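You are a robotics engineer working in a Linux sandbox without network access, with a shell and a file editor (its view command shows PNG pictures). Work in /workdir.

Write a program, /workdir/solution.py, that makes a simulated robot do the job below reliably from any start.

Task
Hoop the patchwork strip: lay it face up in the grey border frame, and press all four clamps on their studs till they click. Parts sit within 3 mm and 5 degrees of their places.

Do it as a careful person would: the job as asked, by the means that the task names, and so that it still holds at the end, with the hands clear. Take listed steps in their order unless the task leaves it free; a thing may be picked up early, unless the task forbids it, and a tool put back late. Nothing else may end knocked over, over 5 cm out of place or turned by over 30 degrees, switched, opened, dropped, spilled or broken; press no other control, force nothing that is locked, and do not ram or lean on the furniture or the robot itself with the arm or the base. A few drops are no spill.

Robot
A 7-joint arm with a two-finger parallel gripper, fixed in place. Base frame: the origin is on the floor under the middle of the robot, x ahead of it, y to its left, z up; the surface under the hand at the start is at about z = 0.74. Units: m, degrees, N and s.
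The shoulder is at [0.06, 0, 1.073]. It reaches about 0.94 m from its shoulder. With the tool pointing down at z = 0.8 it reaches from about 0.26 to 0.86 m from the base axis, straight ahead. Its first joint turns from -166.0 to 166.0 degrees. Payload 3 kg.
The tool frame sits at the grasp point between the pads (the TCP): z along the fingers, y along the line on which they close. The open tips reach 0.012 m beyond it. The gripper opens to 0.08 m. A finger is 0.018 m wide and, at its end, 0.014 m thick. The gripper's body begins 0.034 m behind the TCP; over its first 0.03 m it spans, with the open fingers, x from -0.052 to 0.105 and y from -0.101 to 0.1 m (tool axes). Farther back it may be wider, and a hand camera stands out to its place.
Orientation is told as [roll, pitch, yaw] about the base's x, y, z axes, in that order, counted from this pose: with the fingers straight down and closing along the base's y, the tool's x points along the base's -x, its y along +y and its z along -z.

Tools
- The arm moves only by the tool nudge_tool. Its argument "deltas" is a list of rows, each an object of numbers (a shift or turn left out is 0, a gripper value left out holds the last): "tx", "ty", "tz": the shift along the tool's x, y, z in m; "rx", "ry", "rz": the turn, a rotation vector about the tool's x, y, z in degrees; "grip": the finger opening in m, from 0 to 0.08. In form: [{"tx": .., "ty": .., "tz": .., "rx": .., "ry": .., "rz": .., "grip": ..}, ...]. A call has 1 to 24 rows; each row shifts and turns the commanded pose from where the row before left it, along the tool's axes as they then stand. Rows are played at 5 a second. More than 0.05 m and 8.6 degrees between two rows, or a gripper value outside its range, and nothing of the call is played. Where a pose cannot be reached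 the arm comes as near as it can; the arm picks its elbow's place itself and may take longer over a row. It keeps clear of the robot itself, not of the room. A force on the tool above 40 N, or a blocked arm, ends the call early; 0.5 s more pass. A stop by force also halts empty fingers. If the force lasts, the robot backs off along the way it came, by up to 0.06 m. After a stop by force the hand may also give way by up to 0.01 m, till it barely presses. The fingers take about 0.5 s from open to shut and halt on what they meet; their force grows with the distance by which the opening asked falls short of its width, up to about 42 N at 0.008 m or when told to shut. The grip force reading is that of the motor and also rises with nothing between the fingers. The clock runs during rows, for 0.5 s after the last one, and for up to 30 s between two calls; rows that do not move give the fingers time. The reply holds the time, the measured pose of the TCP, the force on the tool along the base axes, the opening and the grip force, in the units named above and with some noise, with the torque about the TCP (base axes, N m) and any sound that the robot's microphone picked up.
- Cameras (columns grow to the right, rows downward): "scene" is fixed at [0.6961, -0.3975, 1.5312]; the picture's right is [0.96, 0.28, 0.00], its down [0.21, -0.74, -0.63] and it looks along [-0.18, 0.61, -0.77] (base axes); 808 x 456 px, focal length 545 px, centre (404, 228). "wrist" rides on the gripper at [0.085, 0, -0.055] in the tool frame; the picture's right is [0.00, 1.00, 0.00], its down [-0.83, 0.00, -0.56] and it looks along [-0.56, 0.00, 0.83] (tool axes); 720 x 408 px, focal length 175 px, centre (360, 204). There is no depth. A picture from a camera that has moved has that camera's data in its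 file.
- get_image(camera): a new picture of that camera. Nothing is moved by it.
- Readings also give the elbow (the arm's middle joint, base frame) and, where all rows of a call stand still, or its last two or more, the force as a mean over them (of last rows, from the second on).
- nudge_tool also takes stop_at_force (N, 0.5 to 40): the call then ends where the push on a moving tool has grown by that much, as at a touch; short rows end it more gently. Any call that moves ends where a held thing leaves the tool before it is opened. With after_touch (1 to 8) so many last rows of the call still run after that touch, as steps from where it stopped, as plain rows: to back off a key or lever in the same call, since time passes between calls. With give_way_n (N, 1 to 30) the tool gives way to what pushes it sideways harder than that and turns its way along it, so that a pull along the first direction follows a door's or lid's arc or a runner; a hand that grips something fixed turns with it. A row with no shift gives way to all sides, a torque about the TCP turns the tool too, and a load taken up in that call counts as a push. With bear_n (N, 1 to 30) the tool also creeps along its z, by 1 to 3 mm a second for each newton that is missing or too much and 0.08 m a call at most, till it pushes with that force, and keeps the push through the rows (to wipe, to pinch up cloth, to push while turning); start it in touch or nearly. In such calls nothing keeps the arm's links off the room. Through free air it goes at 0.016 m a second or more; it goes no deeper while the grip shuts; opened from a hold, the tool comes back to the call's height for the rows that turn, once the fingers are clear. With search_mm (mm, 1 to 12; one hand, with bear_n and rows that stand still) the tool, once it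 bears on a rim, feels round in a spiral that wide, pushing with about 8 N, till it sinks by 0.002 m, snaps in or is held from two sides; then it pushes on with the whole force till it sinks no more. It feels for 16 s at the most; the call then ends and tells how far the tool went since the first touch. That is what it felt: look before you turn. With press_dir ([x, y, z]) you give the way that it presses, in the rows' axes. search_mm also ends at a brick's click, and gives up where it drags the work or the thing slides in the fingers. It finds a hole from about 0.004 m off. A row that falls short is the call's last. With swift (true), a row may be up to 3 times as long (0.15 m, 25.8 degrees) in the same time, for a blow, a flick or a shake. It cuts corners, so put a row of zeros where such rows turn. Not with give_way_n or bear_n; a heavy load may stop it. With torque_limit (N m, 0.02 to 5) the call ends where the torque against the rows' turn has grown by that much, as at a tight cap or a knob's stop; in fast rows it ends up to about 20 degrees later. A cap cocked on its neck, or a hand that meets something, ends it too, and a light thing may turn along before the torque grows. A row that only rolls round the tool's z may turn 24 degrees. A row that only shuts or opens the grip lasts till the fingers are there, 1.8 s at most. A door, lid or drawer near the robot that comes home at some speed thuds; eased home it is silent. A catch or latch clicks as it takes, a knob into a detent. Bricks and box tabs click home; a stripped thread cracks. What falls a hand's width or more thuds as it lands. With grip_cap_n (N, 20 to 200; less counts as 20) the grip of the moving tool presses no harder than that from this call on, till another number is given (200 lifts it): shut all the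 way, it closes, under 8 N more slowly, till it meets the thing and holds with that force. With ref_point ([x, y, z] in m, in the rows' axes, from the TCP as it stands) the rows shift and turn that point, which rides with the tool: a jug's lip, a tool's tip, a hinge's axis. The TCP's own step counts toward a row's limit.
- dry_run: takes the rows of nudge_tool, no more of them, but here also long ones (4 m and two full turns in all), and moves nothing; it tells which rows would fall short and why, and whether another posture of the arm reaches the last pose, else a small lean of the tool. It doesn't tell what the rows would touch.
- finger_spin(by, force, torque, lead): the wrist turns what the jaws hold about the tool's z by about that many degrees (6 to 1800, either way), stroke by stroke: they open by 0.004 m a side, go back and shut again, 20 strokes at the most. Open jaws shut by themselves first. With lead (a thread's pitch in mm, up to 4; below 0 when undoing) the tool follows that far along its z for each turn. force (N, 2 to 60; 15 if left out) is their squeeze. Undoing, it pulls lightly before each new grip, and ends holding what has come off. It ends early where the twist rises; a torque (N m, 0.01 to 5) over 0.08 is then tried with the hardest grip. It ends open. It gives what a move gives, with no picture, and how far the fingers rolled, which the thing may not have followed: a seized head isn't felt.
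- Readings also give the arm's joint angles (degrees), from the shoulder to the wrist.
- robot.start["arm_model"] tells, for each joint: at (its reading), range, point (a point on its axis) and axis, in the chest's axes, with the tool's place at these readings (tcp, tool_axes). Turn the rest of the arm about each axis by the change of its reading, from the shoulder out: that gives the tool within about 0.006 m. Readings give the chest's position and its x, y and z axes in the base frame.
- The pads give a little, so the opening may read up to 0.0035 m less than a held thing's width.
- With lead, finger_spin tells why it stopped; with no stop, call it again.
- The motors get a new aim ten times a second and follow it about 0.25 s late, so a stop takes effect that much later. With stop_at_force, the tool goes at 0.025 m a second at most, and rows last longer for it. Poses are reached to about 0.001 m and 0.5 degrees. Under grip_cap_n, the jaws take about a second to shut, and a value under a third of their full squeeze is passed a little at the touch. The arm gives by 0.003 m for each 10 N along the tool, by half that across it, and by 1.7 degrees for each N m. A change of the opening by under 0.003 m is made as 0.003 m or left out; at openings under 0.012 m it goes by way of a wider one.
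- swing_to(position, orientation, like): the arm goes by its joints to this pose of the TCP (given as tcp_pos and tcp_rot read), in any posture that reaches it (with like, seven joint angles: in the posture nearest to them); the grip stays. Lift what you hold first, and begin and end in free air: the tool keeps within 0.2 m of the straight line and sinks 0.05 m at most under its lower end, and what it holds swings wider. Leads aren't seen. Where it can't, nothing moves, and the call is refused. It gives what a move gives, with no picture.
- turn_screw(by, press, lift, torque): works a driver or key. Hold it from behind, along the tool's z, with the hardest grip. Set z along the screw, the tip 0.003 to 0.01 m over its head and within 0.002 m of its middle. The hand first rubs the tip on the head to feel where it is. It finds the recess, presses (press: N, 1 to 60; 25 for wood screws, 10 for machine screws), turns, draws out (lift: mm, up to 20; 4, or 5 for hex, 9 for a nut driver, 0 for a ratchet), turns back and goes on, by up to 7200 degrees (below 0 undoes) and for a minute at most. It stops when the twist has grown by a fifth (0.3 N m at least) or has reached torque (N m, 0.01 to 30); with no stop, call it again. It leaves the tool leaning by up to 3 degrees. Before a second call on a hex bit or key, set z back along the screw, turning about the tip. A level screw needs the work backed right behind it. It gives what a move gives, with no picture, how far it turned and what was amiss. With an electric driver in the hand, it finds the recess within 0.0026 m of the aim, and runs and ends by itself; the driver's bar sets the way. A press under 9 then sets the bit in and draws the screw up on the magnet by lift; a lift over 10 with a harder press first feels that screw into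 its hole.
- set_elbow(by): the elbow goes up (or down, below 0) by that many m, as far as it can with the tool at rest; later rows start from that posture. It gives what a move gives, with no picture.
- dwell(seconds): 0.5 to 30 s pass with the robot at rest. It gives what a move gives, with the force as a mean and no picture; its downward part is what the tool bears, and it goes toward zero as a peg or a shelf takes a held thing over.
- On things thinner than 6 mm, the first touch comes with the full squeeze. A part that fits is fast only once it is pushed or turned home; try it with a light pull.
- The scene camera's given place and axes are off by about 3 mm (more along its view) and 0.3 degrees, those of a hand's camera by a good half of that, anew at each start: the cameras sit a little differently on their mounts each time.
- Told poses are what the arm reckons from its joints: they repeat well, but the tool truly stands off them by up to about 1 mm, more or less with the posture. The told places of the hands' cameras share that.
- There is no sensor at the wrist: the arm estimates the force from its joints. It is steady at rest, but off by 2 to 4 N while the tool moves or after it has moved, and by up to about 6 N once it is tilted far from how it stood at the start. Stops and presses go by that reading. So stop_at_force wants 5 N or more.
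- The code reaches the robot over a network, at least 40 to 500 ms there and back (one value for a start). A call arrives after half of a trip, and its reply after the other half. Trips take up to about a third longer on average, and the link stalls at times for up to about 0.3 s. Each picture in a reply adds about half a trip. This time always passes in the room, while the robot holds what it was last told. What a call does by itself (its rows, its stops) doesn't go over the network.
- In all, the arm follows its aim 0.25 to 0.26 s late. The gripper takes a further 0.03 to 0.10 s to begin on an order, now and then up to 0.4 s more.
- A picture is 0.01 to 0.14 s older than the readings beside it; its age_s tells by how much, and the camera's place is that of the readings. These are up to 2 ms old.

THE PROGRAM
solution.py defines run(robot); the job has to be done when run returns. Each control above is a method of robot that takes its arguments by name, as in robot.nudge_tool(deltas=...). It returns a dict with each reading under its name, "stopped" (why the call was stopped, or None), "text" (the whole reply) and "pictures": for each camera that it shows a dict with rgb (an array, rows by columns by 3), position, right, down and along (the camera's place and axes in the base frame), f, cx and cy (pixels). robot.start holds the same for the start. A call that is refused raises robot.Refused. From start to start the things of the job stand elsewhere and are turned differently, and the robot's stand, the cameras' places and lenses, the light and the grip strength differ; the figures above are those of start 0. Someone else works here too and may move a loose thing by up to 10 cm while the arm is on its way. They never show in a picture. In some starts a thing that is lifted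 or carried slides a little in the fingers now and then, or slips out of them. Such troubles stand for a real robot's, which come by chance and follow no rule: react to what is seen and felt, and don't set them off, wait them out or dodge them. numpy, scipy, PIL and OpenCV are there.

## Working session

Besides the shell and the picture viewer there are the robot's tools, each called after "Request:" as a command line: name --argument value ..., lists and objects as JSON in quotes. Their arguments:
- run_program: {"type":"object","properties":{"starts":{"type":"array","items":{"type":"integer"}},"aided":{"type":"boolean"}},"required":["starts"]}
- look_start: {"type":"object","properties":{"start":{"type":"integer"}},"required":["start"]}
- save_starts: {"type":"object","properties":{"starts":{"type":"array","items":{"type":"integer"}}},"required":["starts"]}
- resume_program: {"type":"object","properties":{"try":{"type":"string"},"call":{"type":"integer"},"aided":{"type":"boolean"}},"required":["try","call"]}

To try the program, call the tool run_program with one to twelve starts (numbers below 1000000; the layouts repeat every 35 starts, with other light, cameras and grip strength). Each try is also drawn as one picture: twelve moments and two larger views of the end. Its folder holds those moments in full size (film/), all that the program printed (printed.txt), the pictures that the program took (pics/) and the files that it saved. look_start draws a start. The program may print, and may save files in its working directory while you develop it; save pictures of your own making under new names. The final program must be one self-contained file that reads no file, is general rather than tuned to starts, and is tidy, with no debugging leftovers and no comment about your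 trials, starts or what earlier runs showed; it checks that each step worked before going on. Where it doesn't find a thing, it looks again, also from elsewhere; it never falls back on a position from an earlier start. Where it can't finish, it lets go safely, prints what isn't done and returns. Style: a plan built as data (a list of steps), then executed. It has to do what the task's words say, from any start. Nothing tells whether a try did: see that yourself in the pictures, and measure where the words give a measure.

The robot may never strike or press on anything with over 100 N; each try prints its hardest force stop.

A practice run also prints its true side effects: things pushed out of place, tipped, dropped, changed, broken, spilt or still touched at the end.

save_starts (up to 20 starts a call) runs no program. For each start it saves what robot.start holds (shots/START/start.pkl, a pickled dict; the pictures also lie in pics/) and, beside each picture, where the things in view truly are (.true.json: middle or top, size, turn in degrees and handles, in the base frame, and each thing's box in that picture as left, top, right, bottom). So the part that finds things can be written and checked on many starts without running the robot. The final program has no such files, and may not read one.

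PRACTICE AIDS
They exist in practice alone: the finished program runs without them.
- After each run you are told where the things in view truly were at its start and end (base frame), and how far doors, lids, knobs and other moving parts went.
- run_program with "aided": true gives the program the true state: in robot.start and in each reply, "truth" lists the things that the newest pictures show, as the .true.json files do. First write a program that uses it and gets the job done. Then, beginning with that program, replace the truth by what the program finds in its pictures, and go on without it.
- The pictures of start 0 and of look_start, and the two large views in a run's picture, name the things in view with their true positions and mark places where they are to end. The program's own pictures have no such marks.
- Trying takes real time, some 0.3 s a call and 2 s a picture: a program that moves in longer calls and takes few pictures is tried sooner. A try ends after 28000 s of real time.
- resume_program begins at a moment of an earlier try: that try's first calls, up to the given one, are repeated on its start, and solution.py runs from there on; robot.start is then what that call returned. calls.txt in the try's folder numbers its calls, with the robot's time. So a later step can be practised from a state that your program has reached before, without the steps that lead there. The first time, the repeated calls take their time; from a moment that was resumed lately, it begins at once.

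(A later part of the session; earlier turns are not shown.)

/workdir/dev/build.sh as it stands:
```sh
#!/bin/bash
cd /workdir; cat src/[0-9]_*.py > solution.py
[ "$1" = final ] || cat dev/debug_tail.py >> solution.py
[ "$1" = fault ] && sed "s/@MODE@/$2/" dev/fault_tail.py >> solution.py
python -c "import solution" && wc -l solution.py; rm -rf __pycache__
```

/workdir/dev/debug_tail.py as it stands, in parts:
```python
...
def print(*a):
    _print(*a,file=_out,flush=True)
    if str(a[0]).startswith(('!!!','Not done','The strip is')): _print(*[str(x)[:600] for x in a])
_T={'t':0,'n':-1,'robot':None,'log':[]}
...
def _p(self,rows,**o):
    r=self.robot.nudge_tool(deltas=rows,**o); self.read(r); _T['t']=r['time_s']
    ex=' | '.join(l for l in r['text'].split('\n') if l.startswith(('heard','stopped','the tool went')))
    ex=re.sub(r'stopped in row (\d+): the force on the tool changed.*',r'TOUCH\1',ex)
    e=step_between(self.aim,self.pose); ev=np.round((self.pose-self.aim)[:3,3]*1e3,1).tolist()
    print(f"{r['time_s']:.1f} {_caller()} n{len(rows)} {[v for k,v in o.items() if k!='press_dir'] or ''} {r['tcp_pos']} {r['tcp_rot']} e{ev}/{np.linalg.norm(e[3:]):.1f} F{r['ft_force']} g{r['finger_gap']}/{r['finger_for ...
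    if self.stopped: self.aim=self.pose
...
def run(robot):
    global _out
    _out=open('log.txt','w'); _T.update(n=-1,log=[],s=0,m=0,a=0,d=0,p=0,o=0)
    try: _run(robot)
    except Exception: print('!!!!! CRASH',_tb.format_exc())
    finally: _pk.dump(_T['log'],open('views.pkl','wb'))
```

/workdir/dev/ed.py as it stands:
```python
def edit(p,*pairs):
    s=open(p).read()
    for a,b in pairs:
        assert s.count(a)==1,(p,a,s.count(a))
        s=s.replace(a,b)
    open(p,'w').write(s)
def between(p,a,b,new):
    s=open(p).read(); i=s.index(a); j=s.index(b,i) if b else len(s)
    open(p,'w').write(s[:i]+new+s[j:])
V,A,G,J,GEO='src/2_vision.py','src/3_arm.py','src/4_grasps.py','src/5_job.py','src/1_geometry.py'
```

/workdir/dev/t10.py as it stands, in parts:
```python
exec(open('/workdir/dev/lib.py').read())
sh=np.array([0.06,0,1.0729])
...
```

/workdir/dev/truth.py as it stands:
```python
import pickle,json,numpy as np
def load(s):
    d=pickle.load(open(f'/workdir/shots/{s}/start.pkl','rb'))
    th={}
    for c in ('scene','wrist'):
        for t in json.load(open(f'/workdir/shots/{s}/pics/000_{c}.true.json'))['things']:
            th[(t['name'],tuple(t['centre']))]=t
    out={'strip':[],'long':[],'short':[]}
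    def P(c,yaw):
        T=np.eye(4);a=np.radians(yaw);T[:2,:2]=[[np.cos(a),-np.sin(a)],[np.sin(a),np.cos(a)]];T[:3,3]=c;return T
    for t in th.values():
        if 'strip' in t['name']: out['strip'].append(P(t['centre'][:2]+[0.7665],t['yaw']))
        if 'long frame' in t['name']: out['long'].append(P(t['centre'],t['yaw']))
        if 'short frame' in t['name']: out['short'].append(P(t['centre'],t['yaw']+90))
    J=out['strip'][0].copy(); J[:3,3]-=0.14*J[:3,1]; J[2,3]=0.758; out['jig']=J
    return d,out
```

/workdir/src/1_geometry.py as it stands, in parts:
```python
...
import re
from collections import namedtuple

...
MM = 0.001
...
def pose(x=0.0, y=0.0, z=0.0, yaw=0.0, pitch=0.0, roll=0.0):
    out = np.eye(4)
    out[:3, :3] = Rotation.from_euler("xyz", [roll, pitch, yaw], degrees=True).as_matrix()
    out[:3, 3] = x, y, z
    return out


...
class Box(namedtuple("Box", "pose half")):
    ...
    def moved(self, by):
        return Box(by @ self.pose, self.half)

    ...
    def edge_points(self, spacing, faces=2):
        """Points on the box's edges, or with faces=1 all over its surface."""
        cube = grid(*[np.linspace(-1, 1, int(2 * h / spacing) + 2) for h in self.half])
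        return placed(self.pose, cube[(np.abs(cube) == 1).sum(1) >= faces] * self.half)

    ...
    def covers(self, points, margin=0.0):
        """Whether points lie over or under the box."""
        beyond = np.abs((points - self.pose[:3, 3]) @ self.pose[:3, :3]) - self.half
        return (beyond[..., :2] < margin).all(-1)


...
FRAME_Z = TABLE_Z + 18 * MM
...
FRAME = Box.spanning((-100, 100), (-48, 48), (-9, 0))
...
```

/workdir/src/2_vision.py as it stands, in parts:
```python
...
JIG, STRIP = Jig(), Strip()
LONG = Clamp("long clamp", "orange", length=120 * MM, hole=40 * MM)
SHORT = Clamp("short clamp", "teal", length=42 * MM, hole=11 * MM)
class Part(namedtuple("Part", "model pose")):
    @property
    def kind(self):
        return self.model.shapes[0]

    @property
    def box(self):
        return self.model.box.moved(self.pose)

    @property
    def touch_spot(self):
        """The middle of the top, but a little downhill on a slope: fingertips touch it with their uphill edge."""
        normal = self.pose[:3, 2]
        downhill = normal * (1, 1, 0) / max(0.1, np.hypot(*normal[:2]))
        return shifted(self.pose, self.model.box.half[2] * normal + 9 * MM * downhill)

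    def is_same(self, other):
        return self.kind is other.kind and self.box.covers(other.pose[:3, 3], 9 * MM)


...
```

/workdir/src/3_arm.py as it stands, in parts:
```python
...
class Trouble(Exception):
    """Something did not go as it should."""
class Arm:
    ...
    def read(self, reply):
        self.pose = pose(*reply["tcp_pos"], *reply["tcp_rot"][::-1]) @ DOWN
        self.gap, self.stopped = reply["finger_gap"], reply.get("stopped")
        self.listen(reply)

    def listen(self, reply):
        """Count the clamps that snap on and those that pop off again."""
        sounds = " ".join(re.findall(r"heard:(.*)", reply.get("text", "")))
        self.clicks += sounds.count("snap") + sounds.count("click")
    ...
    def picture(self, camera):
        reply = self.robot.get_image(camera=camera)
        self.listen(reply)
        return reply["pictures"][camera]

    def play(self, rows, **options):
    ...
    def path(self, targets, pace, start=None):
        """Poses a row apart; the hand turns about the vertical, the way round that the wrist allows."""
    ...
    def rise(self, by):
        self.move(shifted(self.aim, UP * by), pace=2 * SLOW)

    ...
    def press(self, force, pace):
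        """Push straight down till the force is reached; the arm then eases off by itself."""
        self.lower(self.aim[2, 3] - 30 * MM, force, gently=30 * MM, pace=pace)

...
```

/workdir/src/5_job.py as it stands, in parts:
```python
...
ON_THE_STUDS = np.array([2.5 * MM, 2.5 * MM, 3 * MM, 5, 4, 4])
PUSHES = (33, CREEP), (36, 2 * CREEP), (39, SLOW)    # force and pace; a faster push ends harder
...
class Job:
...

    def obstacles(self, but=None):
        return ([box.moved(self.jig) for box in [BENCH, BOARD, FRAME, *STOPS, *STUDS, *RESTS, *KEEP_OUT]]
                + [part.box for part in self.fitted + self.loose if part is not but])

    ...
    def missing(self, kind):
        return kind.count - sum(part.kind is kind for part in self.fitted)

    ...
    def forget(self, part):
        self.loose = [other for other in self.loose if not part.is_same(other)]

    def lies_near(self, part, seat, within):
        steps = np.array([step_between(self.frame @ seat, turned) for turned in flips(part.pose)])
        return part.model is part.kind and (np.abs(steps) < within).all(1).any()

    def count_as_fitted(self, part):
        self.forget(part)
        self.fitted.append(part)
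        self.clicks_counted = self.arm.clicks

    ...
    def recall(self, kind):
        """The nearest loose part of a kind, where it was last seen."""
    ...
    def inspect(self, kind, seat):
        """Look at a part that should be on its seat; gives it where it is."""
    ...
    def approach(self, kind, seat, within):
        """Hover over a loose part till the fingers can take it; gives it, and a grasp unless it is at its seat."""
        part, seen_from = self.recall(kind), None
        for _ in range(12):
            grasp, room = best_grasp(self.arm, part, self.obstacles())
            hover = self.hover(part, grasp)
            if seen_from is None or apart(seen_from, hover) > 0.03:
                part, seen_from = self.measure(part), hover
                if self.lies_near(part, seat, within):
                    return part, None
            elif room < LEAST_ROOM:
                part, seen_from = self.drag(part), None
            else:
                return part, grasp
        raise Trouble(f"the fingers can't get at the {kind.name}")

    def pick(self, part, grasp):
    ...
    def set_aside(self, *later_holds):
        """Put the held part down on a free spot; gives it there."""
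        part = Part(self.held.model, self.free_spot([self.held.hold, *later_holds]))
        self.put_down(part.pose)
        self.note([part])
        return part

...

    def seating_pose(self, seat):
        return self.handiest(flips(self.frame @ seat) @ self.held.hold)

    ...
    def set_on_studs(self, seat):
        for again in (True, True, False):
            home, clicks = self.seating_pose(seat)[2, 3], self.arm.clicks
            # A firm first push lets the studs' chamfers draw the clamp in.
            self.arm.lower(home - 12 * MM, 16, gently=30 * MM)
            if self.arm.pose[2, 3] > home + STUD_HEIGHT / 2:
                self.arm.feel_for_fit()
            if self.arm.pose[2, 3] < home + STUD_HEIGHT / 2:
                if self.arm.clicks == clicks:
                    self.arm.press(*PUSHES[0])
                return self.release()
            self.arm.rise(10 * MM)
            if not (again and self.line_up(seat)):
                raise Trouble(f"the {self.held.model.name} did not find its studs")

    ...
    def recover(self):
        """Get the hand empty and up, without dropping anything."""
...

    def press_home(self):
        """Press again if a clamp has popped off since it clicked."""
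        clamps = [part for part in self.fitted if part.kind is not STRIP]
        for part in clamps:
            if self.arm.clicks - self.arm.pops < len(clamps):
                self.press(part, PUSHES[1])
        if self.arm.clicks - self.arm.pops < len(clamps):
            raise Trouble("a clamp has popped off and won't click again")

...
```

Request:
resume_program --try "030_start76" --call 82 --aided true

```text
start 76: the program ran to its end; ended at 173 s after 5 calls; force stops 0; side effects: hoop strip is still touched; picture: runs/031_start76/film.png
truly, at the start (base frame, m): patchwork strip middle [0.753, 0.287, 0.766], turned -90.0 degrees; long frame clamp middle [0.73, 0.479, 0.747], turned 132.0 degrees; long frame clamp middle [0.643, 0.063, 0.747], turned 154.0 degrees; short frame clamp middle [0.463, 0.377, 0.747], turned 113.0 degrees; short frame clamp middle [0.848, 0.106, 0.747], turned -142.0 degrees; thumb nut middle [0.58, -0.043, 0.762], turned -90.0 degrees; number ring middle [0.632, -0.043, 0.76], turned -90.0 degrees; tensioner block middle [0.648, -0.183, 0.788], turned -90.0 degrees; parts board middle [0.658, -0.043, 0.752], turned 0.0 degrees; tension spring middle [0.684, -0.043, 0.766], turned -90.0 degrees; spring cup middle [0.736, -0.043, 0.76], turned -90.0 degrees; scrap tray middle [0.598, -0.333, 0.749], turned -90.0 degrees; rusty disc middle [0.758, -0.193, 0.742], turned -90.0 degrees; spare disc holder middle [0.718, -0.323, 0.752], turned -90.0 degrees
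truly, at the end (base frame, m): patchwork strip middle [0.614, 0.283, 0.761], turned -90.0 degrees; long frame clamp middle [0.649, 0.286, 0.77], turned 88.0 degrees; long frame clamp middle [0.578, 0.286, 0.77], turned 92.0 degrees; short frame clamp middle [0.614, 0.374, 0.766], turned 90.0 degrees; short frame clamp middle [0.848, 0.106, 0.747], turned -142.0 degrees; border frame middle [0.614, 0.287, 0.758], turned -90.0 degrees; thumb nut middle [0.58, -0.043, 0.762], turned -90.0 degrees; parts board middle [0.658, -0.043, 0.752], turned 0.0 degrees
 [0.6132, 0.3752, 0.775] [-1.6, -0.7, 6.4] 0.0209 ["stopped in row 14: the force on the tool changed by as much as was asked; the commanded pose now lies on the row's line, as far along as the tool got"]
    {'name': 'patchwork strip', 'centre': [0.613, 0.288, 0.756], 'yaw': -90.0, 'tilt': 0, 'foot_top_z': [0.755, 0.758]}
    {'name': 'long frame clamp', 'centre': [0.647, 0.288, 0.765], 'yaw': 90.0, 'tilt': 0, 'foot_top_z': [0.758, 0.772]}
    {'name': 'long frame clamp', 'centre': [0.579, 0.288, 0.765], 'yaw': 90.0, 'tilt': 0, 'foot_top_z': [0.758, 0.772]}
    {'name': 'short frame clamp', 'centre': [0.613, 0.375, 0.766], 'yaw': 90.0, 'tilt': 1, 'foot_top_z': [0.759, 0.774]}
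    {'name': 'short frame clamp', 'centre': [0.848, 0.106, 0.747], 'yaw': -142.0, 'tilt': 0, 'foot_top_z': [0.74, 0.754]}
    {'name': 'border frame', 'centre': [0.613, 0.288, 0.758], 'yaw': -90.0, 'tilt': 0, 'foot_top_z': [0.749, 0.766]}
wait 168.8 [0.6142, 0.3754, 0.7788] [-2.8, -0.3, 10.6] 0.0209 ['heard: pop, pop']
    {'name': 'patchwork strip', 'centre': [0.614, 0.284, 0.76], 'yaw': -90.0, 'tilt': 4, 'foot_top_z': [0.753, 0.767]}
    {'name': 'long frame clamp', 'centre': [0.649, 0.287, 0.77], 'yaw': 88.0, 'tilt': 5, 'foot_top_z': [0.758, 0.782]}
    {'name': 'long frame clamp', 'centre': [0.578, 0.287, 0.77], 'yaw': 92.0, 'tilt': 5, 'foot_top_z': [0.758, 0.782]}
    {'name': 'short frame clamp', 'centre': [0.614, 0.375, 0.77], 'yaw': 90.0, 'tilt': 0, 'foot_top_z': [0.763, 0.778]}
    {'name': 'short frame clamp', 'centre': [0.848, 0.106, 0.747], 'yaw': -142.0, 'tilt': 0, 'foot_top_z': [0.74, 0.754]}
    {'name': 'border frame', 'centre': [0.614, 0.288, 0.758], 'yaw': -90.0, 'tilt': 0, 'foot_top_z': [0.749, 0.766]}
open 172.0 [0.6142, 0.3755, 0.781] [0.9, 2.3, 3.8] 0.0299 []
    {'name': 'patchwork strip', 'centre': [0.614, 0.283, 0.761], 'yaw': -90.0, 'tilt': 5, 'foot_top_z': [0.753, 0.77]}
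    {'name': 'long frame clamp', 'centre': [0.649, 0.286, 0.77], 'yaw': 88.0, 'tilt': 5, 'foot_top_z': [0.758, 0.782]}
    {'name': 'long frame clamp', 'centre': [0.578, 0.286, 0.77], 'yaw': 92.0, 'tilt': 5, 'foot_top_z': [0.758, 0.782]}
    {'name': 'short frame clamp', 'centre': [0.614, 0.374, 0.766], 'yaw': 90.0, 'tilt': 0, 'foot_top_z': [0.759, 0.773]}
    {'name': 'short frame clamp', 'centre': [0.848, 0.106, 0.747], 'yaw': -142.0, 'tilt': 0, 'foot_top_z': [0.74, 0.754]}
    {'name': 'border frame', 'centre': [0.614, 0.287, 0.758], 'yaw': -90.0, 'tilt': 0, 'foot_top_z': [0.749, 0.766]}
```

```bash
cd /workdir; cat > solution.py <<'EOF'
def show(r,tag):
    print(tag,r["time_s"],r.get("tcp_pos"),r.get("ft_force"),r.get("finger_gap"),[l for l in r["text"].split("\n") if l.startswith(("heard","stopped"))])
def truth(robot):
    r=robot.get_image(camera="wrist")
    print(r.get("time_s"),r.get("tcp_pos"),r.get("ft_force"),[l for l in r["text"].split("\n") if l.startswith("heard")],[(t["centre"],t["tilt"]) for t in r["truth"] if t["name"] in("patchwork strip","short frame clamp")][:2])
def run(robot):
    for i in range(10): truth(robot)
    show(robot.nudge_tool(deltas=[{},{}]),"wait"); truth(robot)
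    show(robot.nudge_tool(deltas=[{"grip":0.030},{}],grip_cap_n=200),"open"); truth(robot)
EOF
```

```text
(no output)
```

Request:
resume_program --try "030_start76" --call 82 --aided true

```text
start 76: the program ran to its end; ended at 177 s after 14 calls; force stops 0; side effects: hoop strip is still touched; picture: runs/032_start76/film.png
truly, at the start (base frame, m): patchwork strip middle [0.753, 0.287, 0.766], turned -90.0 degrees; long frame clamp middle [0.73, 0.479, 0.747], turned 132.0 degrees; long frame clamp middle [0.643, 0.063, 0.747], turned 154.0 degrees; short frame clamp middle [0.463, 0.377, 0.747], turned 113.0 degrees; short frame clamp middle [0.848, 0.106, 0.747], turned -142.0 degrees; thumb nut middle [0.58, -0.043, 0.762], turned -90.0 degrees; number ring middle [0.632, -0.043, 0.76], turned -90.0 degrees; tensioner block middle [0.648, -0.183, 0.788], turned -90.0 degrees; parts board middle [0.658, -0.043, 0.752], turned 0.0 degrees; tension spring middle [0.684, -0.043, 0.766], turned -90.0 degrees; spring cup middle [0.736, -0.043, 0.76], turned -90.0 degrees; scrap tray middle [0.598, -0.333, 0.749], turned -90.0 degrees; rusty disc middle [0.758, -0.193, 0.742], turned -90.0 degrees; spare disc holder middle [0.718, -0.323, 0.752], turned -90.0 degrees
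truly, at the end (base frame, m): patchwork strip middle [0.614, 0.283, 0.761], turned -90.0 degrees; long frame clamp middle [0.649, 0.286, 0.77], turned 88.0 degrees; long frame clamp middle [0.578, 0.286, 0.77], turned 92.0 degrees; short frame clamp middle [0.614, 0.374, 0.766], turned 90.0 degrees; short frame clamp middle [0.848, 0.106, 0.747], turned -142.0 degrees; border frame middle [0.614, 0.287, 0.758], turned -90.0 degrees; thumb nut middle [0.58, -0.043, 0.762], turned -90.0 degrees; parts board middle [0.658, -0.043, 0.752], turned 0.0 degrees
None None None [] [([0.613, 0.288, 0.756], 0), ([0.613, 0.375, 0.766], 1)]
None None None [] [([0.614, 0.284, 0.761], 4), ([0.614, 0.375, 0.771], 0)]
None None None [] [([0.614, 0.284, 0.76], 4), ([0.614, 0.375, 0.771], 0)]
None None None [] [([0.614, 0.284, 0.76], 4), ([0.614, 0.375, 0.77], 0)]
None None None [] [([0.614, 0.284, 0.76], 4), ([0.614, 0.375, 0.77], 0)]
None None None [] [([0.614, 0.284, 0.76], 4), ([0.614, 0.375, 0.77], 0)]
None None None [] [([0.614, 0.284, 0.76], 4), ([0.614, 0.375, 0.77], 0)]
None None None [] [([0.614, 0.284, 0.76], 3), ([0.614, 0.375, 0.77], 0)]
None None None [] [([0.614, 0.284, 0.76], 3), ([0.614, 0.375, 0.77], 0)]
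None None None [] [([0.614, 0.284, 0.76], 3), ([0.614, 0.375, 0.77], 0)]
wait 173.2 [0.614, 0.3752, 0.7784] [-2.0, 0.0, 8.9] 0.0209 []
None None None [] [([0.614, 0.284, 0.76], 4), ([0.614, 0.375, 0.77], 0)]
open 176.4 [0.6142, 0.3756, 0.7813] [-1.2, 1.1, 5.6] 0.0299 []
None None None [] [([0.614, 0.283, 0.761], 5), ([0.614, 0.374, 0.766], 0)]
```

```bash
cd /workdir; cat > solution.py <<'EOF'
def show(r,tag):
    print(tag,r["time_s"],r.get("tcp_pos"),r.get("tcp_rot"),r.get("ft_force"),r.get("finger_gap"),[l[:40] for l in r["text"].split("\n") if l.startswith(("heard","stopped"))])
def truth(robot,full=False):
    r=robot.get_image(camera="wrist")
    if full: print(repr(r["text"])[:400])
    print("    ",[(t["centre"],t["tilt"],t["foot_top_z"]) for t in r["truth"] if t["name"] in("patchwork strip","short frame clamp")][:2])
def run(robot):
    truth(robot,True)
    for i in range(14):
        r=robot.nudge_tool(deltas=[{"tz":0.0014}]*22,stop_at_force=25+i*0.7); show(r,f"press{25+i*0.7:.0f}")
        r2=robot.dwell(seconds=1.5); show(r2,"  dwell")
        if "heard" in r["text"]+r2["text"]: break
    truth(robot,True)
EOF
```

```text
(no output)
```

Request:
resume_program --try "030_start76" --call 81 --aided true

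```text
start 76: the program ran to its end; ended at 191 s after 12 calls; force stops 0; side effects: hoop short is still touched; picture: runs/033_start76/film.png
truly, at the start (base frame, m): patchwork strip middle [0.753, 0.287, 0.766], turned -90.0 degrees; long frame clamp middle [0.73, 0.479, 0.747], turned 132.0 degrees; long frame clamp middle [0.643, 0.063, 0.747], turned 154.0 degrees; short frame clamp middle [0.463, 0.377, 0.747], turned 113.0 degrees; short frame clamp middle [0.848, 0.106, 0.747], turned -142.0 degrees; thumb nut middle [0.58, -0.043, 0.762], turned -90.0 degrees; number ring middle [0.632, -0.043, 0.76], turned -90.0 degrees; tensioner block middle [0.648, -0.183, 0.788], turned -90.0 degrees; parts board middle [0.658, -0.043, 0.752], turned 0.0 degrees; tension spring middle [0.684, -0.043, 0.766], turned -90.0 degrees; spring cup middle [0.736, -0.043, 0.76], turned -90.0 degrees; scrap tray middle [0.598, -0.333, 0.749], turned -90.0 degrees; rusty disc middle [0.758, -0.193, 0.742], turned -90.0 degrees; spare disc holder middle [0.718, -0.323, 0.752], turned -90.0 degrees
truly, at the end (base frame, m): patchwork strip middle [0.614, 0.288, 0.756], turned -90.0 degrees; long frame clamp middle [0.647, 0.288, 0.765], turned 90.0 degrees; long frame clamp middle [0.579, 0.288, 0.765], turned 90.0 degrees; short frame clamp middle [0.613, 0.375, 0.765], turned 90.0 degrees; short frame clamp middle [0.848, 0.106, 0.747], turned -142.0 degrees; border frame middle [0.613, 0.288, 0.758], turned -90.0 degrees; thumb nut middle [0.58, -0.043, 0.762], turned -90.0 degrees; parts board middle [0.658, -0.043, 0.752], turned 0.0 degrees
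'taken'
     [([0.613, 0.288, 0.756], 0, [0.755, 0.758]), ([0.612, 0.375, 0.767], 1, [0.759, 0.774])]
press25 166.8 [0.6132, 0.3754, 0.7748] [0.6, 0.8, 0.4] [-0.6, 1.5, 4.6] 0.0209 ['stopped in row 10: the force on the tool']
  dwell 169.2 [0.6132, 0.3754, 0.7748] [0.6, 0.8, 0.4] [-0.6, 1.4, 4.6] 0.0209 []
press26 172.0 [0.6133, 0.3754, 0.7747] [0.6, 0.8, 0.4] [-1.3, 0.9, 5.6] 0.0209 ['stopped in row 10: the force on the tool']
  dwell 174.4 [0.6133, 0.3754, 0.7747] [0.6, 0.8, 0.4] [-0.9, 1.1, 5.0] 0.0209 []
press26 177.3 [0.6134, 0.3754, 0.7747] [0.6, 0.4, 0.3] [-2.4, -0.7, 4.8] 0.0209 ['stopped in row 10: the force on the tool']
  dwell 179.6 [0.6133, 0.3755, 0.7747] [0.5, 0.4, 0.3] [-0.7, -1.1, 4.1] 0.0209 []
press27 182.6 [0.6136, 0.3754, 0.7747] [0.6, 0.4, 0.2] [-2.4, -1.1, 5.7] 0.0209 ['stopped in row 11: the force on the tool']
  dwell 184.9 [0.6132, 0.3754, 0.7747] [0.5, 0.6, 0.5] [1.2, -2.9, 5.7] 0.0209 []
press28 188.2 [0.6133, 0.3751, 0.7737] [0.5, 0.1, 0.4] [-1.1, -2.5, 6.4] 0.0209 ['heard: snap', 'stopped in row 12: the force on the tool']
  dwell 190.5 [0.6133, 0.3751, 0.7737] [0.5, 0.1, 0.4] [-1.0, -2.4, 6.1] 0.0209 []
'taken'
     [([0.614, 0.288, 0.756], 0, [0.755, 0.758]), ([0.613, 0.375, 0.765], 0, [0.758, 0.772])]
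```

```bash
cd /workdir; python - <<'EOF'
import re,glob,numpy as np
D={}
for f in glob.glob('runs/0[123][0-9]_*/log.txt'):
    if int(f[5:8])<12: continue
    t=open(f).read()
    for blk in t.split('=====')[1:]:
        m=re.findall(r'INSPECT (\w+)[^\[]*(\[.*\])',blk)
        if m and '!!!!!' not in blk: D.setdefault(m[-1][0],[]).append(eval(m[-1][1]))
for k,v in D.items():
    v=np.array(v); print(k,len(v),'mean',v.mean(0).round(2),'sd',v.std(0).round(2),'max',np.abs(v).max(0))
EOF
grep -n 'fitted\|clicks\|pops\|approach\|recall' src/*.py dev/debug_tail.py dev/fault_tail.py dev/t9.py | cut -c1-170
```

```text
strip 63 mean [ 0.2   0.07  0.01 -0.02  0.01 -0.04] sd [0.41 0.42 0.13 0.13 0.12 0.18] max [1.14 0.83 0.46 0.43 0.36 0.63]
long 79 mean [-0.08 -0.05 -0.5   0.11  0.23  0.01] sd [0.24 0.5  0.24 0.64 0.29 0.11] max [0.69 0.76 1.09 2.58 0.86 0.69]
short 86 mean [ 0.12  0.   -0.56 -0.1  -0.16 -0.09] sd [0.57 0.5  0.36 0.55 0.39 0.48] max [1.14 0.95 1.47 2.41 1.08 1.68]
src/3_arm.py:24:        self.robot, self.clicks, self.pops, self.stuck = robot, 0, 0, False
src/3_arm.py:37:        self.clicks += sounds.count("snap") + sounds.count("click")
src/3_arm.py:38:        self.pops += sounds.count("pop")
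src/5_job.py:36:        self.loose, self.fitted, self.clicks_counted = [], [], 0
src/5_job.py:42:                + [part.box for part in self.fitted + self.loose if part is not but])
src/5_job.py:49:        return kind.count - sum(part.kind is kind for part in self.fitted)
src/5_job.py:67:    def count_as_fitted(self, part):
src/5_job.py:69:        self.fitted.append(part)
src/5_job.py:70:        self.clicks_counted = self.arm.clicks
src/5_job.py:78:        return View(picture, error, hand + [part.box for part in self.fitted if part.kind is not STRIP])
src/5_job.py:124:    def recall(self, kind):
src/5_job.py:142:                        + [part.box for part in self.fitted])
src/5_job.py:298:    def approach(self, kind, seat, within):
src/5_job.py:300:        part, seen_from = self.recall(kind), None
src/5_job.py:402:            part, grasp = self.approach(kind, seat, within)
src/5_job.py:427:            home, clicks = self.seating_pose(seat)[2, 3], self.arm.clicks
src/5_job.py:433:                if self.arm.clicks == clicks:
src/5_job.py:508:                return self.count_as_fitted(part)
src/5_job.py:515:        """Set a clamp on its studs and press it till it clicks."""
src/5_job.py:523:            if self.arm.clicks > self.clicks_counted:
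src/5_job.py:524:                return self.count_as_fitted(Part(kind, self.frame @ seat))
src/5_job.py:536:        clamps = [part for part in self.fitted if part.kind is not STRIP]
src/5_job.py:538:            if self.arm.clicks - self.arm.pops < len(clamps):
src/5_job.py:540:        if self.arm.clicks - self.arm.pops < len(clamps):
dev/debug_tail.py:64:    _ph(self); print('!!! clicks',self.arm.clicks,'pops',self.arm.pops,'searches',_T.get('s',0),'smooth',_T.get('m',0),'aside',_T.get('a',0),'drag',_
```

```bash
cd /workdir; cat > /tmp/e3.py <<'EOF'
import sys; sys.path.insert(0,'/workdir/dev')
from ed import *
edit(A,('''        self.listen(reply)

    def listen(self, reply):
        """Count the clamps that snap on and those that pop off again."""
        sounds''','''        # A clamp snaps as it goes home, and pops if it comes off again.
        sounds'''),
('''        reply = self.robot.get_image(camera=camera)
        self.listen(reply)
        return reply["pictures"][camera]
''','''        return self.robot.get_image(camera=camera)["pictures"][camera]
'''))
edit(J,('''        self.loose, self.fitted, self.clicks_counted = [], [], 0
''','''        self.loose = []
        self.done = {}    # the steps by name, each with the kind of part that it fitted and its seat, if any
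'''),
('''    def obstacles(self, but=None):
''','''    @property
    def fitted(self):
        return [Part(kind, self.frame @ seat) for kind, seat in filter(None, self.done.values())]

    @property
    def fitted_clamps(self):
        return [part for part in self.fitted if part.kind is not STRIP]

    def obstacles(self, but=None):
'''),
('self.fitted + self.loose if part is not but])','self.fitted + self.loose if not (but and but.is_same(part))])'),
('''    def count_as_fitted(self, part):
        self.forget(part)
        self.fitted.append(part)
        self.clicks_counted = self.arm.clicks

''',''),
('hand + [part.box for part in self.fitted if part.kind is not STRIP])','hand + [part.box for part in self.fitted_clamps])'),
('''    def approach(self, kind, seat, within):
        """Hover over a loose part till the fingers can take it; gives it, and a grasp unless it is at its seat."""
        part, seen_from = self.recall(kind), None
''','''    def approach(self, part, may_stay=lambda part: False):
        """Hover over a loose part till the fingers can take it; gives it, and a grasp unless it may stay."""
        seen_from = None
'''),
('''                if self.lies_near(part, seat, within):
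                    return part, None
''','''                if may_stay(part):
                    return part, None
'''),
('''the fingers can't get at the {kind.name}''','''the fingers can't get at the {part.model.name}'''),
('''    def seating_pose(self, seat):''','''    def clear_frame(self, but):
        """Set aside the loose clamps that lie on the frame."""
        def off_frame(part):
            return not FRAME.moved(self.frame).covers(part.box.edge_points(5 * MM)).any()

        for part in list(self.loose):
            if not (part.kind is STRIP or part.is_same(but) or off_frame(part)):
                part, grasp = self.approach(part, off_frame)
                if grasp:
                    self.pick(part, grasp)
                    self.set_aside()

    def seating_pose(self, seat):'''),
('''            part, grasp = self.approach(kind, seat, within)
''','''            part = self.recall(kind)
            self.clear_frame(but=part)
            part, grasp = self.approach(part, lambda found: self.lies_near(found, seat, within))
'''),
('''        for again in (True, True, False):
            home, clicks = self.seating_pose(seat)[2, 3], self.arm.clicks
''','''        for again in (True, True, False):
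            home, self.arm.clicks = self.seating_pose(seat)[2, 3], 0
'''),
('''                if self.arm.clicks == clicks:
''','''                if not self.arm.clicks:
'''),
('''                return self.count_as_fitted(part)
''','''                self.forget(part)
                return kind, seat
'''),
('''            if self.arm.clicks > self.clicks_counted:
                return self.count_as_fitted(Part(kind, self.frame @ seat))
''','''            if self.arm.clicks:
                self.forget(part)
                self.arm.clicks = 0
                return kind, seat
'''))
between(J,'    def press_home(self):',None,'''    def review(self):
        """Look over the fitted parts, and take back the steps whose parts have left their seats."""
        fittings = {name: fitting for name, fitting in self.done.items() if fitting}
        for name, (kind, seat) in fittings.items():
            del self.done[name]
            part = self.inspect(kind, seat)
            # Clamps only count with the strip under them.
            if self.lies_near(part, seat, ON_THE_STUDS) and (kind is STRIP or not self.missing(STRIP)):
                self.forget(part)
                self.done[name] = kind, seat
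        left = fittings.keys() - self.done.keys()
        self.press_again(self.arm.pops - len(left))
        if left:
            raise Trouble("to be done again: " + "; ".join(sorted(left)))

    def press_again(self, popped):
        """Press the clamps in turn till as many have clicked as were heard to pop."""
        self.arm.clicks = self.arm.pops = 0
        for push, part in itertools.product(PUSHES[1:], self.fitted_clamps):
            if self.arm.clicks < popped:
                self.press(part, push)
        self.arm.clicks = 0

    def withdraw(self):
        self.arm.rise(0.1)


Step = namedtuple("Step", "name action arguments needs", defaults=((), ()))
FOUND, LAID = "find the frame", "lay the strip in the frame"
PLAN = [
    Step(FOUND, Job.find_jig),
    Step(LAID, Job.lay, (STRIP, pose(z=-1.5 * MM)), [FOUND]),
    Step("press on the far long clamp", Job.clamp, (LONG, pose(0, 34.5 * MM, 7 * MM)), [LAID]),
    Step("press on the near long clamp", Job.clamp, (LONG, pose(0, -34.5 * MM, 7 * MM)), [LAID]),
    Step("press on the left short clamp", Job.clamp, (SHORT, pose(-87 * MM, 0, 7 * MM, yaw=90)), [LAID]),
    Step("press on the right short clamp", Job.clamp, (SHORT, pose(87 * MM, 0, 7 * MM, yaw=90)), [LAID]),
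    Step("see that everything is still in place", Job.review, (), [LAID]),
    Step("take the hand away", Job.withdraw),
]
ATTEMPTS = 8


def next_step(done, attempts):
    """The first step that is still to be done, and can be."""
    for step in PLAN:
        if step.name not in done and attempts[step.name] < ATTEMPTS and all(name in done for name in step.needs):
            return step
    return None


def carry_out(job, step):
    try:
        job.recover()
        if job.arm.pops:
            job.review()
        job.done[step.name] = step.action(job, *step.arguments)
    except (Trouble, job.robot.Refused) as trouble:
        print(f"{step.name}: {trouble}")


def run(robot):
    job, attempts = Job(robot), Counter()
    while step := next_step(job.done, attempts):
        attempts[step.name] += 1
        carry_out(job, step)
    undone = [step.name for step in PLAN if step.name not in job.done]
    print("Not done: " + "; ".join(undone) if undone else "The strip is hooped.")
''')
edit(GEO,('from collections import namedtuple','from collections import Counter, namedtuple'))
edit('/workdir/dev/debug_tail.py',("print('!!! clicks',self.arm.clicks,'pops',self.arm.pops,","print('!!! clicks',_T.get('c',0),'pops',_T.get('q',0),"),
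("    ex=' | '","    h=' '.join(re.findall('heard:(.*)',r['text'])); _T['c']+=h.count('snap'); _T['q']+=h.count('pop')\n    ex=' | '"),("s=0,m=0,","c=0,q=0,s=0,m=0,"))
EOF
python /tmp/e3.py; python --version; sed -n '/def read/,/def play/p' src/3_arm.py; cat > dev/resume76_tail.py <<'EOF'

# ======== practice only: go on from the moment after the pops in 030_start76 ========
def _run(robot):
    job, attempts = Job(robot), Counter()
    job.jig=job.frame=pose(0.6135,0.2878,FRAME_Z,-89.8); job.wrist_error=np.array(@WE@)*MM; job.scene_error=np.array(@SE@)*MM
    job.done={PLAN[0].name:None,**{s.name:s.arguments for s in PLAN[1:4]}}
    job.loose=[Part(SHORT,pose(0.848,0.106,0.747,-142)),Part(SHORT,job.frame@PLAN[4].arguments[1])]
    job.arm.pops=2
    while step := next_step(job.done, attempts):
        attempts[step.name] += 1
        carry_out(job, step)
    undone = [step.name for step in PLAN if step.name not in job.done]
    print("Not done: " + "; ".join(undone) if undone else "The strip is hooped.")
EOF
grep errors runs/030_start76/log.txt
```

```text
Python 3.13.15
    def read(self, reply):
        self.pose = pose(*reply["tcp_pos"], *reply["tcp_rot"][::-1]) @ DOWN
        self.gap, self.stopped = reply["finger_gap"], reply.get("stopped")
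        # A clamp snaps as it goes home, and pops if it comes off again.
        sounds = " ".join(re.findall(r"heard:(.*)", reply.get("text", "")))
        self.clicks += sounds.count("snap") + sounds.count("click")
        self.pops += sounds.count("pop")

    def picture(self, camera):
        return self.robot.get_image(camera=camera)["pictures"][camera]

    def play(self, rows, **options):
   errors [ 1.8  1.9 -3.3] [ 2.7 -1.9  0. ]
```

```bash
cd /workdir; cat > /tmp/e4.py <<'EOF'
import sys; sys.path.insert(0,'/workdir/dev')
from ed import *
edit(J,('''                return kind, seat
            if push:
''','''                return kind, seat
            if self.arm.pops:
                raise Trouble("a clamp has popped off")
            if push:
'''))
EOF
python /tmp/e4.py; cat > dev/b76.sh <<'EOF'
cd /workdir; dev/build.sh; sed 's/@WE@/[1.8,1.9,-3.3]/; s/@SE@/[2.7,-1.9,0]/' dev/resume76_tail.py >> solution.py
EOF
bash dev/b76.sh
```

```text
1490 solution.py
```

Request:
resume_program --try "030_start76" --call 84

```text
start 76: the program ran to its end; ended at 982 s after 407 calls; force stops 1, the hardest at 45 N; side effects: none; picture: runs/034_start76/film.png
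truly, at the start (base frame, m): patchwork strip middle [0.753, 0.287, 0.766], turned -90.0 degrees; long frame clamp middle [0.73, 0.479, 0.747], turned 132.0 degrees; long frame clamp middle [0.643, 0.063, 0.747], turned 154.0 degrees; short frame clamp middle [0.463, 0.377, 0.747], turned 113.0 degrees; short frame clamp middle [0.848, 0.106, 0.747], turned -142.0 degrees; thumb nut middle [0.58, -0.043, 0.762], turned -90.0 degrees; number ring middle [0.632, -0.043, 0.76], turned -90.0 degrees; tensioner block middle [0.648, -0.183, 0.788], turned -90.0 degrees; parts board middle [0.658, -0.043, 0.752], turned 0.0 degrees; tension spring middle [0.684, -0.043, 0.766], turned -90.0 degrees; spring cup middle [0.736, -0.043, 0.76], turned -90.0 degrees; scrap tray middle [0.598, -0.333, 0.749], turned -90.0 degrees; rusty disc middle [0.758, -0.193, 0.742], turned -90.0 degrees; spare disc holder middle [0.718, -0.323, 0.752], turned -90.0 degrees
truly, at the end (base frame, m): patchwork strip middle [0.613, 0.287, 0.766], turned -90.0 degrees; long frame clamp middle [0.495, 0.446, 0.747], turned 76.0 degrees; long frame clamp middle [0.455, 0.287, 0.747], turned 91.0 degrees; short frame clamp middle [0.612, 0.377, 0.77], turned 90.0 degrees; border frame middle [0.613, 0.288, 0.758], turned -90.0 degrees; number ring middle [0.632, -0.043, 0.76], turned -90.0 degrees; thumb nut middle [0.58, -0.043, 0.762], turned -90.0 degrees; parts board middle [0.658, -0.043, 0.752], turned 0.0 degrees
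!!!!! 186.0 to be done again: lay the strip in the frame; press on the far long clamp; press on the near long clamp
!!!!! 245.8 the arm was stopped: stopped in row 4: the force on the tool passed its limit at 45 N (the readings are from after the stop); the commanded pose is now the measured one
!!!!! 363.4 the strip is not down in the frame
!!!!! 469.0 the strip is not down in the frame
!!!!! 567.9 the strip is not down in the frame
!!!!! 671.8 the strip is not down in the frame
!!!!! 773.4 the strip is not down in the frame
!!!!! 876.7 the strip is not down in the frame
!!!!! 977.9 the strip is not down in the frame
!!! clicks 0 pops 0 searches 0 smooth 42 aside 3 drag 0 tip-press 0 turned 0
Not done: lay the strip in the frame; press on the far long clamp; press on the near long clamp; press on the left short clamp; press on the right short clamp; see that everything is still in place
```

```bash
cd /workdir; grep -v 'search\|judged' runs/034_start76/log.txt | sed 's/ J\[[^]]*\]~-\?[0-9]*//' | awk '{ if ($0 ~ /INSPECT|MEASURED|!!!|=====|grasp/ || ($1+0>232 && $1+0<300)) print }' | head -90 | cut -c1-200
```

```text
===== press on the left short clamp
   INSPECT strip [1.78, -0.5, 8.72, 0.01, 6.54, 0.19]
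   MEASURED long clamp on its side (6.9,40.9,33.6) y-8.3 t23.7
   INSPECT long clamp on its side [7.16, 6.62, 26.43, -11.0, -21.01, -9.74]
   MEASURED long clamp (3.0,-51.9,7.2) y23.7 t12.0
   INSPECT long clamp [3.64, -17.22, 0.02, 11.91, -2.31, 24.3]
!!!!! 186.0 to be done again: lay the strip in the frame; press on the far long clamp; press on the near long clamp
===== lay the strip in the frame
   grasp c3.7 room5.4 off0 z8.5 lean0 sl0 w22/34 stretch 0.463
   MEASURED long clamp (3.1,-51.6,7.2) y-156.4 t13.1
   grasp c0.0 room1.7 off0 z3.0 lean0 sl0 w22/34 stretch 0.463
   grasp c0.0 room5.5 off0 z3.0 lean0 sl0 w14/26 stretch 0.651
   MEASURED long clamp (4.8,55.0,7.1) y-28.2 t0.3
   grasp c1.8 room3.1 off-14 z3.0 lean0 sl0 w22/34 stretch 0.602
233.3 hover/travel/move/follow n3  [0.6758, 0.2962, 0.828] [0.4, -0.1, 62.3] e[0.7, 0.6, -0.1]/0.4 F[0.4, 1.1, 0.7] g0.026/0.1 
234.7 clear_frame/approach/hover/grip n2 [200] [0.6758, 0.2962, 0.8281] [0.4, -0.1, 62.3] e[0.6, 0.5, 0.0]/0.4 F[0.4, 1.1, 0.7] g0.0341/0.2 
239.7 clear_frame/pick/lower/follow n21 [8] [0.6756, 0.2963, 0.7731] [0.4, -0.1, 62.3] e[0.4, 0.6, 0.0]/0.4 F[0.2, 2.2, 0.8] g0.0341/0.0 
241.1 bring/clear_frame/pick/grip n2 [60] [0.6758, 0.2968, 0.7745] [0.5, -0.2, 62.1] e[0.6, 1.1, 1.4]/0.4 F[-1.7, 3.4, 2.2] g0.0216/44.7 
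243.0 pick/rise/move/follow n5  [0.6756, 0.2966, 0.794] [0.4, -0.1, 62.3] e[0.4, 0.9, -0.8]/0.4 F[1.7, -0.3, -1.1] g0.0213/45.0 
245.8 put_down/travel/move/follow n9  [0.6248, 0.3437, 0.803] [-4.1, -3.3, 64.6] e[128.3, -118.4, 7.2]/11.4 F[1.1, 1.0, 0.9] g0.0211/44.7 stopped in row 4: the force on the tool passed its limit at 45
!!!!! 245.8 the arm was stopped: stopped in row 4: the force on the tool passed its limit at 45 N (the readings are from after the stop); the commanded pose is now the measured one
===== lay the strip in the frame
247.2 recover/rise/move/follow n3  [0.6254, 0.3435, 0.8031] [-4.1, -3.3, 64.5] e[0.6, -0.2, 0.1]/0.1 F[-0.1, 0.8, 0.6] g0.0211/45.3 
249.8 put_down/travel/move/follow n7  [0.4965, 0.4616, 0.7964] [-4.7, -6.4, 75.6] e[0.0, -0.5, 0.6]/0.4 F[0.4, 0.0, 1.2] g0.0211/45.0 
253.6 set_aside/put_down/lower/follow n17 [6] [0.4975, 0.461, 0.7606] [-4.8, -7.0, 75.4] e[1.0, -1.1, 5.8]/0.5 F[1.1, 1.8, 0.7] g0.0209/45.1 TOUCH15
254.8 set_aside/put_down/release/grip n2 [200] [0.4968, 0.461, 0.7609] [-5.1, -6.3, 75.5] e[0.3, -1.1, 0.3]/0.3 F[1.1, 0.8, 0.3] g0.0299/0.0 
256.9 release/rise/move/follow n7  [0.4964, 0.461, 0.8061] [-5.0, -6.3, 75.5] e[-0.1, -1.1, 0.5]/0.3 F[0.6, 3.6, 1.2] g0.0299/0.1 
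258.4 release/rise/move/follow n3  [0.4964, 0.461, 0.806] [-5.1, -6.3, 75.5] e[-0.1, -1.1, 0.4]/0.3 F[0.6, 3.7, 1.2] g0.0299/0.0 
   grasp c0.0 room6.0 off0 z-1.5 lean0 sl0 w55/67 stretch 0.542
260.9 hover/travel/move/follow n8  [0.6129, 0.2855, 0.8307] [0.1, -0.1, 91.5] e[-0.0, -0.6, 0.2]/0.1 F[-1.5, 0.9, 1.1] g0.0299/0.0 
262.3 bring/approach/hover/grip n2 [200] [0.6129, 0.2857, 0.8307] [0.0, -0.1, 91.5] e[-0.0, -0.4, 0.2]/0.1 F[-1.5, 0.9, 1.0] g0.0671/0.0 
   MEASURED strip (1.4,-1.4,8.5) y0.6 t7.1
267.7 lay/draw_in/touch/grip n2 [200] [0.6129, 0.2857, 0.8307] [0.0, -0.1, 91.5] e[-0.0, -0.4, 0.2]/0.1 F[-1.5, 0.8, 1.1] g0.0042/0.1 
269.2 touch/travel/move/follow n3  [0.6123, 0.2765, 0.8007] [0.1, -0.1, 91.0] e[0.3, -0.7, 0.7]/0.2 F[-1.0, 0.4, 0.3] g0.0042/0.0 
272.1 draw_in/touch/lower/follow n16 [5] [0.6128, 0.2774, 0.7801] [0.1, -0.1, 91.0] e[0.8, 0.2, 8.1]/0.2 F[-0.8, 1.4, 1.1] g0.0042/0.1 TOUCH10
273.7 draw_in/slide/bear/follow n4 [7, 18] [0.6136, 0.2798, 0.7802] [0.0, 0.1, 90.8] e[1.6, -2.2, 0.1]/0.1 F[-2.1, -3.1, 4.9] g0.0042/0.0 
275.7 slide/rise/move/follow n6  [0.6124, 0.2813, 0.8123] [0.0, 0.0, 90.9] e[-1.2, 1.5, -2.9]/0.1 F[-1.2, 0.7, -2.0] g0.0042/0.0 
277.1 slide/rise/move/follow n3  [0.6131, 0.2807, 0.8145] [0.0, 0.0, 90.9] e[-0.5, 0.9, -0.7]/0.1 F[-0.4, -0.7, -0.3] g0.0042/0.1 
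278.6 inspect/travel/move/follow n3  [0.6125, 0.2888, 0.8214] [0.0, 0.0, 90.0] e[-0.9, 0.6, -0.3]/0.0 F[0.2, -0.1, -0.5] g0.0042/0.1 
   INSPECT strip [1.48, -0.18, 9.55, 0.32, 7.15, 0.01]
280.9 lay/push_in/grip n2 [200] [0.6125, 0.2887, 0.8213] [0.0, 0.0, 90.0] e[-0.7, 0.5, -0.4]/0.0 F[0.2, -0.1, -0.5] g0.0381/0.0 
284.6 push_in/travel/move/follow n14  [0.5714, 0.2879, 0.795] [0.0, -0.2, -179.5] e[-0.3, 0.6, -0.0]/0.3 F[1.4, 2.0, 1.1] g0.0381/0.0 
288.2 lay/push_in/lower/follow n14 [6] [0.5709, 0.2883, 0.771] [0.0, -0.2, -179.5] e[-0.8, 1.0, 0.0]/0.3 F[0.5, 0.8, 3.0] g0.0381/0.0 
289.9 lay/push_in/follow n4 [8] [0.5763, 0.2881, 0.7711] [0.0, -0.2, -179.5] e[-0.7, 0.7, 0.1]/0.3 F[-0.1, 0.8, 0.5] g0.0381/0.0 
291.3 lay/push_in/move/follow n3  [0.5735, 0.288, 0.7712] [0.0, -0.2, -179.5] e[-0.5, 0.6, 0.2]/0.3 F[0.6, 0.3, -0.1] g0.0381/0.1 
293.1 push_in/rise/move/follow n5  [0.5738, 0.288, 0.7961] [0.0, -0.2, -179.5] e[-0.2, 0.6, 0.1]/0.3 F[0.4, 1.9, -1.2] g0.0381/0.0 
296.9 inspect/travel/move/follow n14  [0.6121, 0.2889, 0.8212] [-0.2, -0.1, 90.8] e[-0.4, 1.0, -0.3]/0.2 F[-1.8, -0.7, 1.4] g0.0381/0.1 
298.3 inspect/travel/move/follow n3  [0.6121, 0.2888, 0.8211] [-0.2, -0.1, 90.8] e[-0.4, 0.9, -0.4]/0.2 F[-1.8, -0.7, 1.4] g0.0381/0.1 
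   INSPECT strip [1.42, -0.26, 9.81, 0.15, 7.12, 0.09]
   INSPECT strip [1.46, -0.03, 9.32, 0.13, 6.68, -0.02]
   INSPECT strip [1.42, -0.15, 9.86, 0.11, 7.12, 0.08]
   INSPECT strip [1.39, -0.04, 9.19, 0.15, 6.69, 0.03]
   INSPECT strip [1.37, -0.11, 9.74, 0.16, 6.98, 0.11]
!!!!! 363.4 the strip is not down in the frame
===== lay the strip in the frame
   grasp c0.0 room6.0 off0 z-1.5 lean0 sl0 w55/67 stretch 0.531
   MEASURED strip (1.4,-1.1,8.1) y-179.8 t6.9
   INSPECT strip [1.42, 0.15, 9.22, -0.15, 6.73, 0.01]
   INSPECT strip [1.32, -0.99, 9.66, 0.04, 7.01, 0.23]
   INSPECT strip [1.42, -0.65, 9.23, 0.11, 6.97, 0.0]
   INSPECT strip [1.42, -0.51, 9.39, 0.11, 6.86, 0.11]
   INSPECT strip [1.41, -0.21, 8.85, 0.2, 6.52, -0.01]
   INSPECT strip [1.41, -0.25, 9.47, 0.18, 6.87, 0.06]
!!!!! 469.0 the strip is not down in the frame
===== lay the strip in the frame
   grasp c0.0 room6.0 off0 z-1.5 lean0 sl0 w55/67 stretch 0.532
   MEASURED strip (0.8,-0.9,7.8) y-179.9 t6.8
   INSPECT strip [1.43, -0.09, 9.17, 0.18, 6.86, 0.06]
   INSPECT strip [1.4, 0.2, 9.36, 0.14, 6.81, 0.02]
   INSPECT strip [1.45, 0.26, 8.9, 0.22, 6.71, 0.04]
   INSPECT strip [1.3, -1.01, 9.35, 0.29, 6.84, 0.2]
   INSPECT strip [1.39, -0.71, 8.92, 0.0, 6.75, 0.07]
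   INSPECT strip [1.39, -0.78, 8.98, 0.26, 6.64, 0.08]
!!!!! 567.9 the strip is not down in the frame
===== lay the strip in the frame
   grasp c0.0 room6.0 off0 z-1.5 lean0 sl0 w55/67 stretch 0.531
   MEASURED strip (0.9,-2.4,7.6) y0.1 t6.6
   INSPECT strip [1.36, -0.51, 8.67, -0.03, 6.3, 0.04]
   INSPECT strip [1.35, -0.27, 8.8, 0.29, 6.54, 0.07]
   INSPECT strip [1.42, -0.09, 8.76, 0.26, 6.51, 0.01]
   INSPECT strip [1.37, 0.81, 9.19, 0.16, 6.7, -0.01]
   INSPECT strip [1.38, 0.52, 8.82, 0.18, 6.38, 0.03]
   INSPECT strip [1.32, -0.81, 9.0, 0.28, 6.62, 0.01]
!!!!! 671.8 the strip is not down in the frame
===== lay the strip in the frame
   grasp c0.0 room6.0 off0 z-1.5 lean0 sl0 w55/67 stretch 0.531
   MEASURED strip (0.8,-2.2,7.6) y0.1 t6.5
   INSPECT strip [1.4, -0.59, 8.76, 0.25, 6.55, -0.01]
   INSPECT strip [1.42, -0.21, 9.21, 0.12, 6.73, -0.02]
   INSPECT strip [1.4, -0.16, 9.21, 0.12, 6.87, 0.0]
```

```bash
cd /workdir; python - <<'EOF'
import pickle,cv2,numpy as np
L=pickle.load(open('runs/034_start76/views.pkl','rb'))
print([(i,round(e['t']),e['who'][-25:]) for i,e in enumerate(L[:22])])
ims=[cv2.resize(L[i]['pic']['rgb'][60:330,200:520,::-1],None,fx=1.6,fy=1.6,interpolation=cv2.INTER_CUBIC) for i in (0,9,11,13,15,len(L)-1)]
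cv2.imwrite('dev/a.png',np.vstack([np.hstack(ims[:3]),np.hstack(ims[3:])]))
EOF
```

```text
[(0, 175, 'review/inspect/view'), (1, 177, 'review/inspect/view'), (2, 177, 'pect/measure/glances/view'), (3, 186, 'review/inspect/view'), (4, 186, 'pect/measure/glances/view'), (5, 194, 'oach/measure/glances/view'), (6, 209, 'ing/clear_frame/pick/view'), (7, 225, 'oach/measure/glances/view'), (8, 243, 'ing/clear_frame/pick/view'), (9, 262, 'oach/measure/glances/view'), (10, 279, 'lay/inspect/view'), (11, 298, 'lay/inspect/view'), (12, 313, 'lay/inspect/view'), (13, 331, 'lay/inspect/view'), (14, 344, 'lay/inspect/view'), (15, 363, 'lay/inspect/view'), (16, 368, 'oach/measure/glances/view'), (17, 384, 'lay/inspect/view'), (18, 402, 'lay/inspect/view'), (19, 415, 'lay/inspect/view'), (20, 436, 'lay/inspect/view'), (21, 450, 'lay/inspect/view')]
```

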